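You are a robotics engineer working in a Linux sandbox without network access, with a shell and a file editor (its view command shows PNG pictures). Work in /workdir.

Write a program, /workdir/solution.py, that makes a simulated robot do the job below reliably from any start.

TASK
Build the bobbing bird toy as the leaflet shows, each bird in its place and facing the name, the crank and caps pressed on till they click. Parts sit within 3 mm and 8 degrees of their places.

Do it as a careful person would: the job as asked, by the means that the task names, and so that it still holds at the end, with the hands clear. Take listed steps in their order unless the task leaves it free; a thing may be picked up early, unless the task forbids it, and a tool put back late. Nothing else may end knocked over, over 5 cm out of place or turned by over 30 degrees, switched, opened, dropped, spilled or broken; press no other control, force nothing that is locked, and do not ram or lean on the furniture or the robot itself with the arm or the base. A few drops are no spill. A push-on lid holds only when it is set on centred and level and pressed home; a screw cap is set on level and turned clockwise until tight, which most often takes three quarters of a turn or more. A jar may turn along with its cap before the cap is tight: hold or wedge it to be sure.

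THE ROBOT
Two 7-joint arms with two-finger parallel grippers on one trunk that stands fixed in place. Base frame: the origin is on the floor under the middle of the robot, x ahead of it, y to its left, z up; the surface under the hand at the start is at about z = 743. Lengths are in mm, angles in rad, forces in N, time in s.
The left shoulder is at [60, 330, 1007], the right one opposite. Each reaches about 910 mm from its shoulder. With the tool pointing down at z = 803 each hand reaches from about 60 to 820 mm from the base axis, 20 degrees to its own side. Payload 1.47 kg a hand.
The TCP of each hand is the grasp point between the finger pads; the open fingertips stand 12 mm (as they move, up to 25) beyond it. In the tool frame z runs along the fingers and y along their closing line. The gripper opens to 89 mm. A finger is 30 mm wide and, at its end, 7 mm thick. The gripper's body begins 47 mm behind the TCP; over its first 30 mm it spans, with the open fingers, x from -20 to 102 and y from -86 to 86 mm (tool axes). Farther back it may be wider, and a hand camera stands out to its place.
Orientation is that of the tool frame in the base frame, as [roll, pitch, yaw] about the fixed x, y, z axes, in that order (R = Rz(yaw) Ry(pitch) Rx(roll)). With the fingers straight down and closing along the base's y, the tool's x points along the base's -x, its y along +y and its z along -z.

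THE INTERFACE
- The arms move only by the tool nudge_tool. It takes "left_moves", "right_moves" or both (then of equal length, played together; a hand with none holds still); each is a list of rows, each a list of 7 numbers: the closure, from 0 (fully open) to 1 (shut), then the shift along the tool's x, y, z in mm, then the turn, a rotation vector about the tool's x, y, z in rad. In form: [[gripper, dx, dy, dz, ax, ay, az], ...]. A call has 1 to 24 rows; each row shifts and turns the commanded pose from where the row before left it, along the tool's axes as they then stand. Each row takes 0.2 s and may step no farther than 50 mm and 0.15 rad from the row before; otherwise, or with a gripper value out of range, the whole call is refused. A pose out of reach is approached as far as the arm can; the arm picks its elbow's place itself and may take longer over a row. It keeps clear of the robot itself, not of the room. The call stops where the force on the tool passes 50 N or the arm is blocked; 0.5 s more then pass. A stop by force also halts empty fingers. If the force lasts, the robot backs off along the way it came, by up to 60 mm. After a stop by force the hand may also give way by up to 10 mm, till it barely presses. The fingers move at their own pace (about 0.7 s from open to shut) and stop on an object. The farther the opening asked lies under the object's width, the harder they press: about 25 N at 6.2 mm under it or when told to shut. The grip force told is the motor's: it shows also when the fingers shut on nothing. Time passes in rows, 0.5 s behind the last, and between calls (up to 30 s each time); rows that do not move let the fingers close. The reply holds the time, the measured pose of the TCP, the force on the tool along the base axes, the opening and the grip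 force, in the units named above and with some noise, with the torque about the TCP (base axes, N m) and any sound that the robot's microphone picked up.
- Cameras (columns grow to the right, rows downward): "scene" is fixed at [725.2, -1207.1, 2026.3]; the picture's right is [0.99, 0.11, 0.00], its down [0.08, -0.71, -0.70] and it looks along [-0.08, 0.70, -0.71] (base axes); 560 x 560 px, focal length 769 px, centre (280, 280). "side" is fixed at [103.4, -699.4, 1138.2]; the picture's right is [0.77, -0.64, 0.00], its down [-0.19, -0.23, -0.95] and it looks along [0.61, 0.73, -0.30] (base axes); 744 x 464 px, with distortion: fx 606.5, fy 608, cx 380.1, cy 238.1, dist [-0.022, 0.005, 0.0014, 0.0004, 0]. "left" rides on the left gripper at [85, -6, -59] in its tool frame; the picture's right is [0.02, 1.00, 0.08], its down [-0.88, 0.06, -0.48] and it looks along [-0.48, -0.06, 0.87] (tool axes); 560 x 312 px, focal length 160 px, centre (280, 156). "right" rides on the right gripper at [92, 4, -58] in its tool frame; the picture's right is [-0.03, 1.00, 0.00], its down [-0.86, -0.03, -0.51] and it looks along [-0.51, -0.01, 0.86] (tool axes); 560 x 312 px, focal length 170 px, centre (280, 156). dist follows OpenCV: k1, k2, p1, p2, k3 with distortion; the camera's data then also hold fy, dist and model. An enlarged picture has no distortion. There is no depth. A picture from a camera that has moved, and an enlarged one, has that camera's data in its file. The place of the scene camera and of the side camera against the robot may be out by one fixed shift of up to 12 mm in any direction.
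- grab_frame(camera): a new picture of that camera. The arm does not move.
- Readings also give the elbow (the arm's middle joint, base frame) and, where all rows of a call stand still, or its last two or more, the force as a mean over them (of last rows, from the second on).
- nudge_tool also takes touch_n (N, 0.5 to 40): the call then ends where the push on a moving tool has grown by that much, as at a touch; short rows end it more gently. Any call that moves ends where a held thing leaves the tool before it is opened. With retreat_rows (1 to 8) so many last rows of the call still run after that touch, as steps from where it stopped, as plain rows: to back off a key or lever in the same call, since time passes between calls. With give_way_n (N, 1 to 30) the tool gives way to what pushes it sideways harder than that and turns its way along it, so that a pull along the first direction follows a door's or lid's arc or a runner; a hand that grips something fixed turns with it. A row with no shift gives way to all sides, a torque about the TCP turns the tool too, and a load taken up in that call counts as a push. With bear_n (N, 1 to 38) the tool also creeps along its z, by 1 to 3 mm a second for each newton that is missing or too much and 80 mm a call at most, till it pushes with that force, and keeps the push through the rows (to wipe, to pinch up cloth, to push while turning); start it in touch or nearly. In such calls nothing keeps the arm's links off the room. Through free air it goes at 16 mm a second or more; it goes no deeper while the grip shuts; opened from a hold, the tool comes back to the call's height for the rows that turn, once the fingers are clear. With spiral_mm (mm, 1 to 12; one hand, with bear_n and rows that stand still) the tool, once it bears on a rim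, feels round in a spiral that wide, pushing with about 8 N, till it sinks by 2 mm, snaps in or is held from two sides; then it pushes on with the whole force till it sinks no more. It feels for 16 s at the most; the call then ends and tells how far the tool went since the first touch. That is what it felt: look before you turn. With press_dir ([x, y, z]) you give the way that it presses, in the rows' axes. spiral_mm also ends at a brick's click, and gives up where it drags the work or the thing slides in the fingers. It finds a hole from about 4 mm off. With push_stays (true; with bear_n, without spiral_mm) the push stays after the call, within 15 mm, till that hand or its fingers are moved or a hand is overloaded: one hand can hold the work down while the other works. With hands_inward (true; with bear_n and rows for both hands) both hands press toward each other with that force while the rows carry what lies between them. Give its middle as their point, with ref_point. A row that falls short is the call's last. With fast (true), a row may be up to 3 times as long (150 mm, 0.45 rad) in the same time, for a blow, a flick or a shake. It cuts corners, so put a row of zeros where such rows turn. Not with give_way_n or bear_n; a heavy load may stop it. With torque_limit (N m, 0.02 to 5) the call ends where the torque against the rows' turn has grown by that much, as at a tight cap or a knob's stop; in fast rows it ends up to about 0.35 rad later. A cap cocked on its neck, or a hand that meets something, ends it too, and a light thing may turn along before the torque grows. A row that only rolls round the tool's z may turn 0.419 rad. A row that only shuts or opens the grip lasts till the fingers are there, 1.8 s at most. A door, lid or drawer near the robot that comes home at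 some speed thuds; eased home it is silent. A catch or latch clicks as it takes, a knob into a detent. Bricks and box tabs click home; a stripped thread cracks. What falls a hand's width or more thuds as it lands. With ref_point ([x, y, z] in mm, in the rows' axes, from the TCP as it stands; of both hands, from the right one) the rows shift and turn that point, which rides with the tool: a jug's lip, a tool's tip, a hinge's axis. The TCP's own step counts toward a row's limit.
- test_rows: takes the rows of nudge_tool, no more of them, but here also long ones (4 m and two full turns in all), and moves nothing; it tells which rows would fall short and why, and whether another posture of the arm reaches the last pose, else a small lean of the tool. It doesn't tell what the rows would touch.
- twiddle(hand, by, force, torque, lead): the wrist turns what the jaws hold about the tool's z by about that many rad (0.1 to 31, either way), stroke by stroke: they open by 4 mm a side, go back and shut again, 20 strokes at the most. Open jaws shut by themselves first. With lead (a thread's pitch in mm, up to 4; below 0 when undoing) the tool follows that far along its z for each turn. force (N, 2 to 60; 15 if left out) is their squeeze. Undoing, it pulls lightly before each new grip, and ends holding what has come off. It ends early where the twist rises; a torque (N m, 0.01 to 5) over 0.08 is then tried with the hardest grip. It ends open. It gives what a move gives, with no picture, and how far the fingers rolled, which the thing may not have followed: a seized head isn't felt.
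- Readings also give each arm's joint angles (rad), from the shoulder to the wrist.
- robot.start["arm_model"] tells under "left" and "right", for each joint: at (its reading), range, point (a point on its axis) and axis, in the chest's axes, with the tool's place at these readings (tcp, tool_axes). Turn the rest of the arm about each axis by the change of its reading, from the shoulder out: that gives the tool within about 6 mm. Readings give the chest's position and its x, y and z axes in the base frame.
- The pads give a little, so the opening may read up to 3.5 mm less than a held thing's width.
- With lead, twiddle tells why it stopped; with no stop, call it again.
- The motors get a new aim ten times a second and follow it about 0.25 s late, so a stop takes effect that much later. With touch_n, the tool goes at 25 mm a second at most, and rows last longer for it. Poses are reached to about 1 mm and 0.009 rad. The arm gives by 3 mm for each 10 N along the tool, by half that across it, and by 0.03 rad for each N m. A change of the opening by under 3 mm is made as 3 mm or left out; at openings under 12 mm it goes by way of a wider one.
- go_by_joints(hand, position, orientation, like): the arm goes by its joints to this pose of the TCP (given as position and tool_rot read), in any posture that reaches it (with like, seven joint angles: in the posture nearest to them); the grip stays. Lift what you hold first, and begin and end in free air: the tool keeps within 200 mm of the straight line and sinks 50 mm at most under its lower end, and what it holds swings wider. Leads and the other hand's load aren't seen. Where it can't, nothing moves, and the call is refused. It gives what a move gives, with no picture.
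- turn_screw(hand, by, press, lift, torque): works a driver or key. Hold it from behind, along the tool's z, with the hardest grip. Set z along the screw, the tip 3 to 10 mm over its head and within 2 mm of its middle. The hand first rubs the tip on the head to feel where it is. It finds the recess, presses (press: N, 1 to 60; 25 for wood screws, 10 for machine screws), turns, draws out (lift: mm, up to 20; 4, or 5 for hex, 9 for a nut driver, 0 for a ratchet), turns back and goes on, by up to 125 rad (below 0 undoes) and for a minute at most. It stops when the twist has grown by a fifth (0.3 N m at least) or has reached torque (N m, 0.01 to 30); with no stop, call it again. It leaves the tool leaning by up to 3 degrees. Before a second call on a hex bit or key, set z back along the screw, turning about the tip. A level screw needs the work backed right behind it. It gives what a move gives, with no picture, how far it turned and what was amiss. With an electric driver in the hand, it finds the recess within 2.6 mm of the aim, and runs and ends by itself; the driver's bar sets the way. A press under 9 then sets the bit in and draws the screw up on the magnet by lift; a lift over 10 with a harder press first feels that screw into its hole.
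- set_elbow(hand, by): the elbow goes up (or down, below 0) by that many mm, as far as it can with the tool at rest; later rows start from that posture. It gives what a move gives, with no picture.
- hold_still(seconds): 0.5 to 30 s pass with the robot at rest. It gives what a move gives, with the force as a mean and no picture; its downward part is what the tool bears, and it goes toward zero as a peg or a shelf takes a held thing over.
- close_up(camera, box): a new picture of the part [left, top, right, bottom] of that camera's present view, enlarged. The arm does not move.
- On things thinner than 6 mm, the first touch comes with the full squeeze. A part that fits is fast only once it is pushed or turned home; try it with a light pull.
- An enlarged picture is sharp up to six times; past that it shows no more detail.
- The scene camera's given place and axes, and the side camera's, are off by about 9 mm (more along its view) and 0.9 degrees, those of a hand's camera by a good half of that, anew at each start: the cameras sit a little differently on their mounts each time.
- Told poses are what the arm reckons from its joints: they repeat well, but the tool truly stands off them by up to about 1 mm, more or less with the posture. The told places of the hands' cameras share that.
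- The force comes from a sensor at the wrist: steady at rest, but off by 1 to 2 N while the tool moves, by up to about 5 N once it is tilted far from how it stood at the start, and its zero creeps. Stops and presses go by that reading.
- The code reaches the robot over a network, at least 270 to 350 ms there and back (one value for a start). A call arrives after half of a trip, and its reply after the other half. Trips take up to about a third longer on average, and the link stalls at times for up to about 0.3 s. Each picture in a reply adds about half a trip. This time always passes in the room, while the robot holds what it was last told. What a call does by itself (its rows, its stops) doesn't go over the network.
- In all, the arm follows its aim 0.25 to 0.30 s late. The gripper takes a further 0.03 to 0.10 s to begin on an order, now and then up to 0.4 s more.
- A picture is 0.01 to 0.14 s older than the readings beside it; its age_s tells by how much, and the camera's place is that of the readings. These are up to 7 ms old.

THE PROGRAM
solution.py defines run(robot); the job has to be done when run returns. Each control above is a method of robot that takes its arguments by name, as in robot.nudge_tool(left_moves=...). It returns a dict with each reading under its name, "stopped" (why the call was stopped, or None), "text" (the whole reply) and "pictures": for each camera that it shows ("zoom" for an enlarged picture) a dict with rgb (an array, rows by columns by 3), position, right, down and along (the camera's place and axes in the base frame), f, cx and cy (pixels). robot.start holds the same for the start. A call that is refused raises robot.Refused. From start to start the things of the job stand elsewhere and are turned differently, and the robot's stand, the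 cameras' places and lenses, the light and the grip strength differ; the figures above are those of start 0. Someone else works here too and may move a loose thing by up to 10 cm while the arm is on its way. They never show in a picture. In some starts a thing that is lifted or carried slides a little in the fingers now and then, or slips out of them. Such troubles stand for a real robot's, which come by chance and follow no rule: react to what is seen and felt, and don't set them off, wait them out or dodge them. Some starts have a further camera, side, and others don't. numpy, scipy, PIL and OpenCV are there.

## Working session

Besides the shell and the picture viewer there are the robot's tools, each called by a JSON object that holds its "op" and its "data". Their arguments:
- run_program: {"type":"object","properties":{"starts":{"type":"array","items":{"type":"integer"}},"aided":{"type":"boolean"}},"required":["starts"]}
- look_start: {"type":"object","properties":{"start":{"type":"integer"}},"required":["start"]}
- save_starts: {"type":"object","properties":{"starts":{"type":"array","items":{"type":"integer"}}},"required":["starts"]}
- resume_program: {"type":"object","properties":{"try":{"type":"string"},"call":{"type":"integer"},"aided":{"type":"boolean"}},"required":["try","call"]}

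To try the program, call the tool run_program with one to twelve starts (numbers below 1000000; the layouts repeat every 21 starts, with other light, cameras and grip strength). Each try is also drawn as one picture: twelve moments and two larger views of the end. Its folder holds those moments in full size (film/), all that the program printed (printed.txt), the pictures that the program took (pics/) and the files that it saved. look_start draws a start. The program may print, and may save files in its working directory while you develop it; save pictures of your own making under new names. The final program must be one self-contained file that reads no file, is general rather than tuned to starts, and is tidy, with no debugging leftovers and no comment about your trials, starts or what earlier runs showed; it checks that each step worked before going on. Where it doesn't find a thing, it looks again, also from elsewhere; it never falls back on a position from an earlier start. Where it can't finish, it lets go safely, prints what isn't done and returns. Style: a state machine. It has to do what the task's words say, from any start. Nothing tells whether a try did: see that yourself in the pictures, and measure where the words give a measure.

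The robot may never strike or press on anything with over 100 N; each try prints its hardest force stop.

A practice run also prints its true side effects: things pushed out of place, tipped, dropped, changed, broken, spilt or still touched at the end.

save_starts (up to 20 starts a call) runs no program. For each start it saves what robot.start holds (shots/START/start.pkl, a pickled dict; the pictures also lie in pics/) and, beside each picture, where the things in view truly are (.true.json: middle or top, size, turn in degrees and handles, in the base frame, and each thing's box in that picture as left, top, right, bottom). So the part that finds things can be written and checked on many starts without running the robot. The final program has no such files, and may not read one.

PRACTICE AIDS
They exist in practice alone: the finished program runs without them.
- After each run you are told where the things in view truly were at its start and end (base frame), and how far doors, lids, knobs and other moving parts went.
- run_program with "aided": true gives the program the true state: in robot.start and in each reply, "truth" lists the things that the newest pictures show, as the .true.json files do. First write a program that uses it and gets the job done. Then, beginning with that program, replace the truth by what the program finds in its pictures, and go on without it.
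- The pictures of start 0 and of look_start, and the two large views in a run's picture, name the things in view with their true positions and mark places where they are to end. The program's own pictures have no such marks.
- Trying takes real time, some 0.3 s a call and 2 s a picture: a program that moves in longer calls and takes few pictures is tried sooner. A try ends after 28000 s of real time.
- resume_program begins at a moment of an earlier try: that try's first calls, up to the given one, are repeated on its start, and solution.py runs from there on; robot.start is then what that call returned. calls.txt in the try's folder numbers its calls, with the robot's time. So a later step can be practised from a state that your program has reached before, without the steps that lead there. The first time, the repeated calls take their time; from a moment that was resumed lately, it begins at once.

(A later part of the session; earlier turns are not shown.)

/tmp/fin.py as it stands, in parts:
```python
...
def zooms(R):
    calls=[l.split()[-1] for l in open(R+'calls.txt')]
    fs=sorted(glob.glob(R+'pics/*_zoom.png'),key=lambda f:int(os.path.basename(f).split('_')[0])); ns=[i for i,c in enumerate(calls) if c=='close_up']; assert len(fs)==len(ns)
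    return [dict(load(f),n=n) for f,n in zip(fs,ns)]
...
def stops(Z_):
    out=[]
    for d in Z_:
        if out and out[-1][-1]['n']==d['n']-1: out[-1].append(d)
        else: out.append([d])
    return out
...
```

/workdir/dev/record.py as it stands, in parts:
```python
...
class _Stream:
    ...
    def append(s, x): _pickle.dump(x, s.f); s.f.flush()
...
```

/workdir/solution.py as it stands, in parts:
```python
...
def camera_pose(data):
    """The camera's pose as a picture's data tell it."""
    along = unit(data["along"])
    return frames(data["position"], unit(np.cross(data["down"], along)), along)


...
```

View /tmp/order.png

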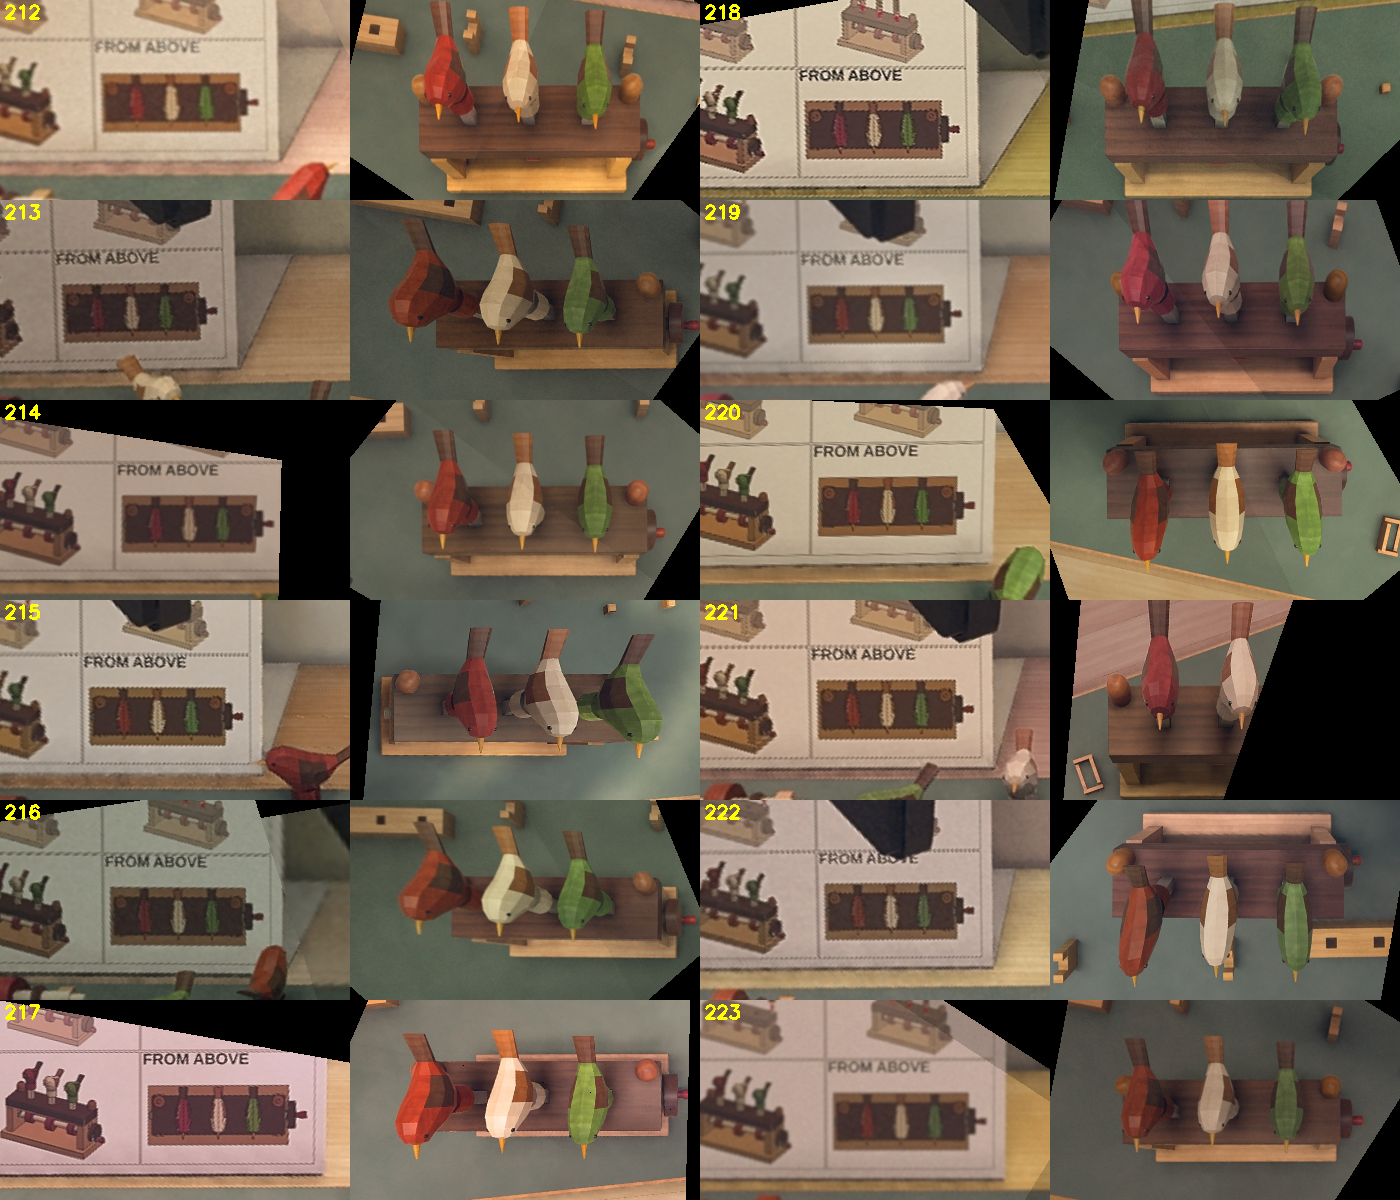

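View /tmp/end213.png

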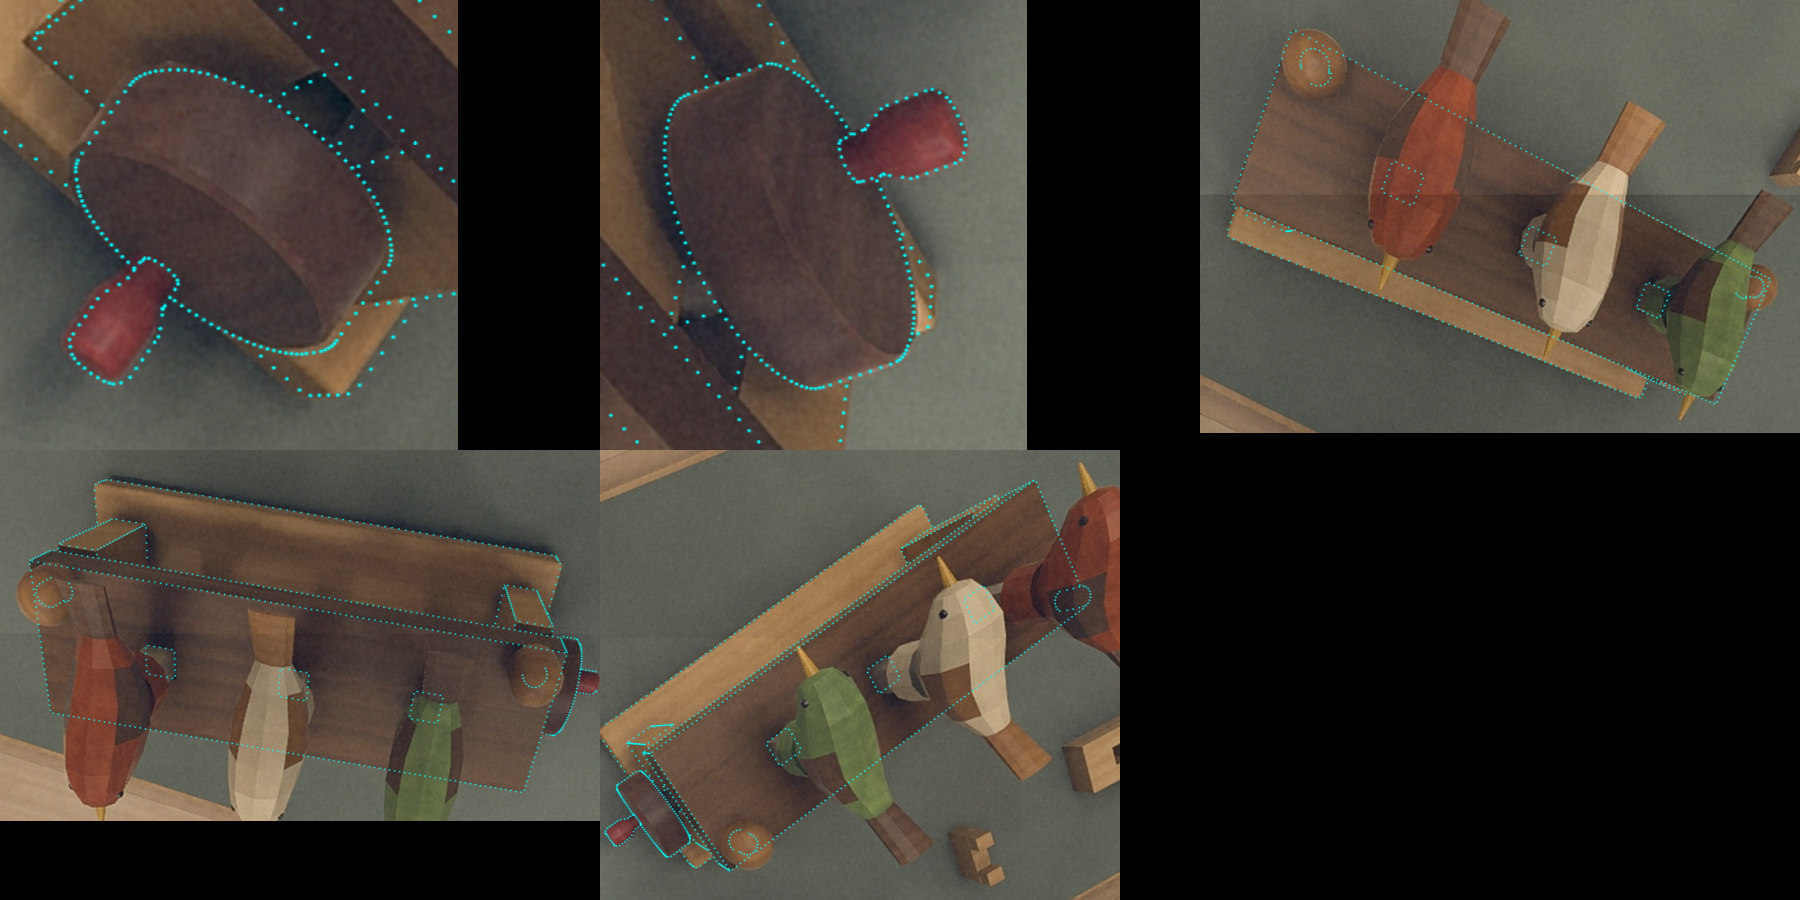

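```bash
cd /workdir && cat > /tmp/deck216.py <<'EOF'
exec(open('/tmp/fin.py').read())
S=stops(zooms('/workdir/runs/032_start216/')); out=[]
u,v=np.meshgrid(np.linspace(430,60,300),np.linspace(680,310,300)); P=np.stack([v,u,0*u+770],-1)
for g in S:
    if g[0]['n']>200: break
    o=np.zeros((300,300,3),np.uint8); m=np.zeros((300,300),bool)
    for d in g:
        im=cv2.imread(d['file']); T=camera_pose(d); L=(P-T[:3,3])@T[:3,:3]; px=(np.array([d['cx'],d['cy']])+d['f']*L[...,:2]/np.maximum(L[...,2:],1e-3)).astype(np.float32)
        ok=(px[...,0]>0)&(px[...,1]>0)&(px[...,0]<im.shape[1])&(px[...,1]<im.shape[0]); o[ok]=cv2.remap(im,px,None,cv2.INTER_LINEAR,borderMode=cv2.BORDER_REPLICATE)[ok]; m|=ok
    if m[120:190,115:185].mean()>.8: cv2.putText(o,str(g[0]['n']),(4,18),0,.6,(0,255,255),2); out.append(o)
out=out[-10:]
while len(out)%5: out.append(0*out[0])
im=np.vstack([np.hstack(out[i:i+5]) for i in range(0,len(out),5)])
e=cv2.imread('/tmp/end221.png'); cv2.imwrite('/tmp/last.png',np.vstack([im,cv2.resize(e,(1500,750))]))
EOF
python /tmp/deck216.py; cmp solution.py runs/032_start223/solution.py && echo "file is the tested one"; grep -nE "LOG|DUMP|SHOW|open\(|pickle|truth" solution.py; head -30 solution.py
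```

```text
file is the tested one
"""Builds the bobbing bird toy: camshaft, crank, deck, caps, rods and birds, in the leaflet's order.

Every part is found by fitting its outline to the hand cameras' pictures. A planner chooses a hand and a hold
that take the part to its seat, by way of a new grip or a cleared space where that is needed. Just before each
insertion the seat and the held part are measured by the same camera; the rest is done by feel, and the crank and
the caps are pressed till they click. Job, at the end of the file, is the state machine that leads through all this.

Lengths are in mm, angles in rad, forces in N, and poses are 4 x 4 matrices.
"""
import copy
import itertools
from collections import Counter, namedtuple
from contextlib import suppress
from enum import Enum, auto

import cv2
import numpy as np
from scipy.optimize import least_squares, linprog
from scipy.spatial import ConvexHull
from scipy.spatial.transform import Rotation


# --------------------------------------------------------------------------- geometry

X, Y, Z = np.eye(3)


def unit(v):
    v = np.asarray(v, float)
    return v / np.maximum(np.linalg.norm(v, axis=-1, keepdims=True), 1e-12)
```

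View /tmp/last.png

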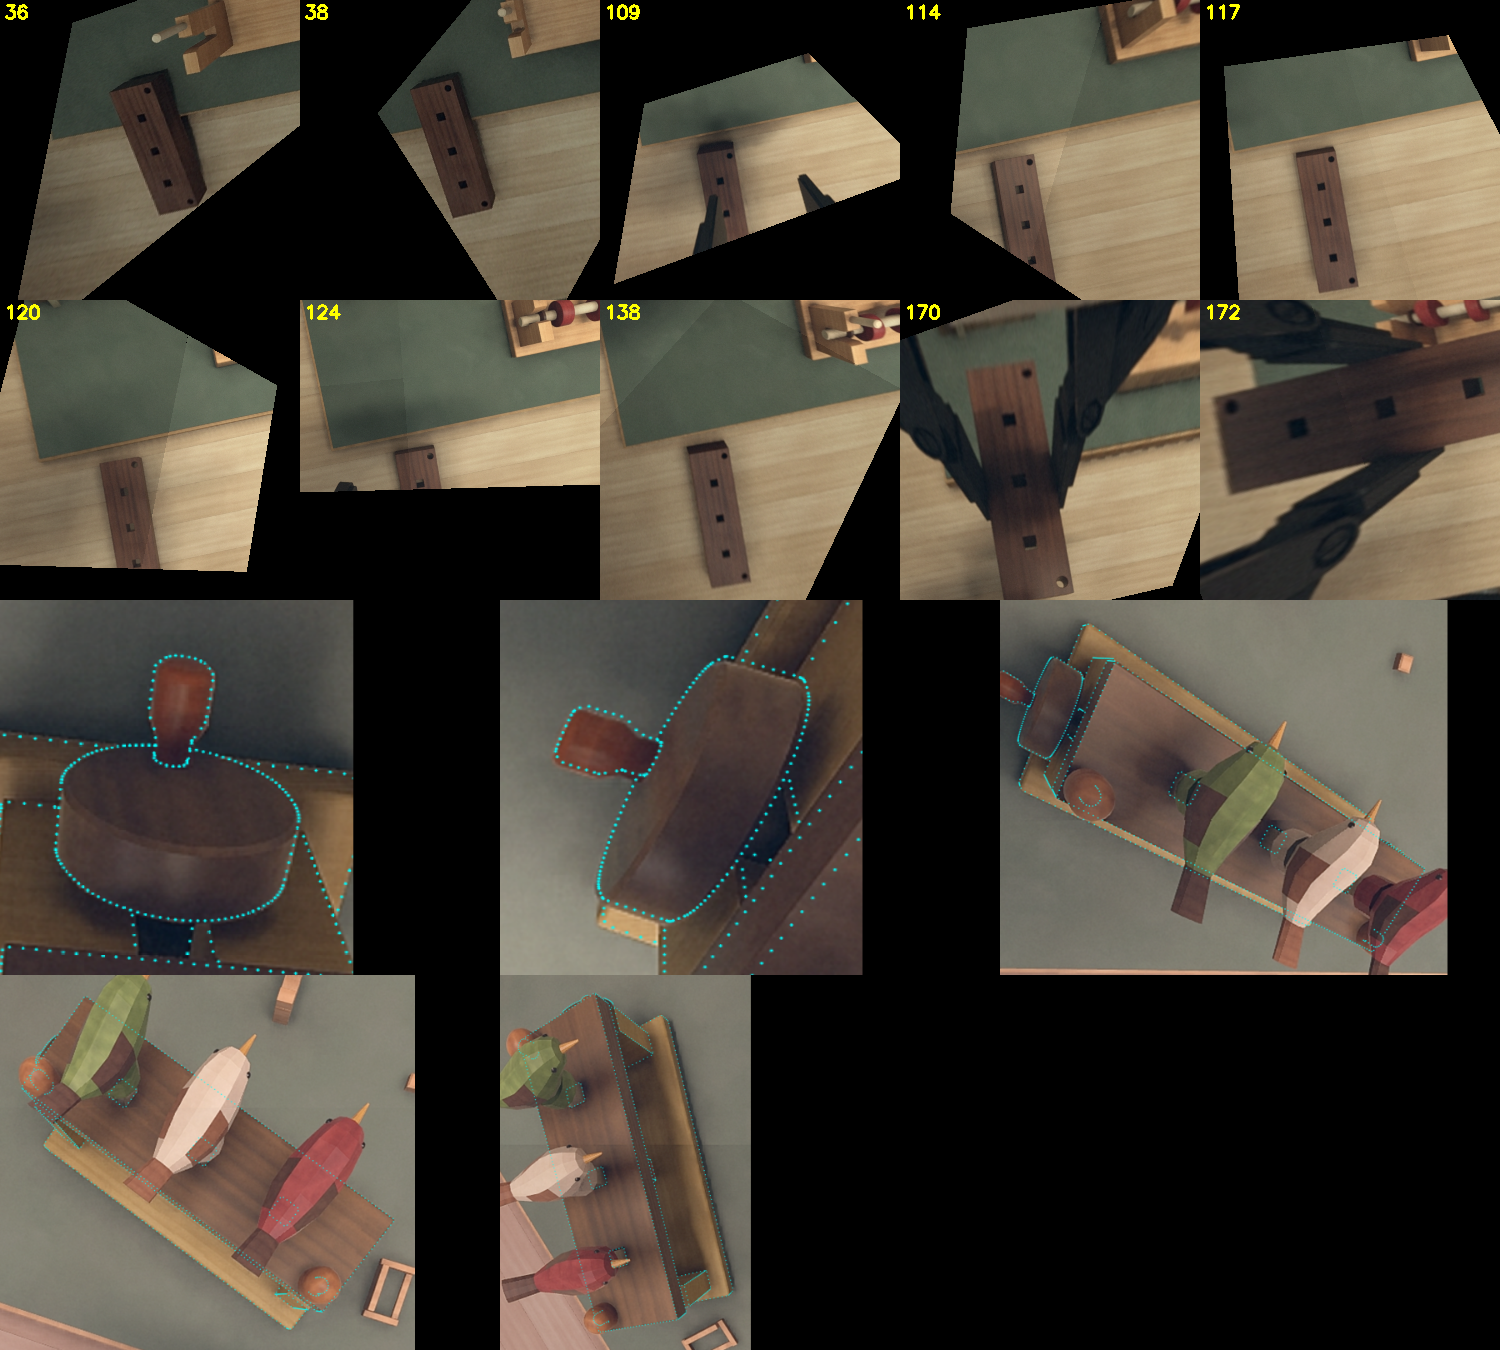

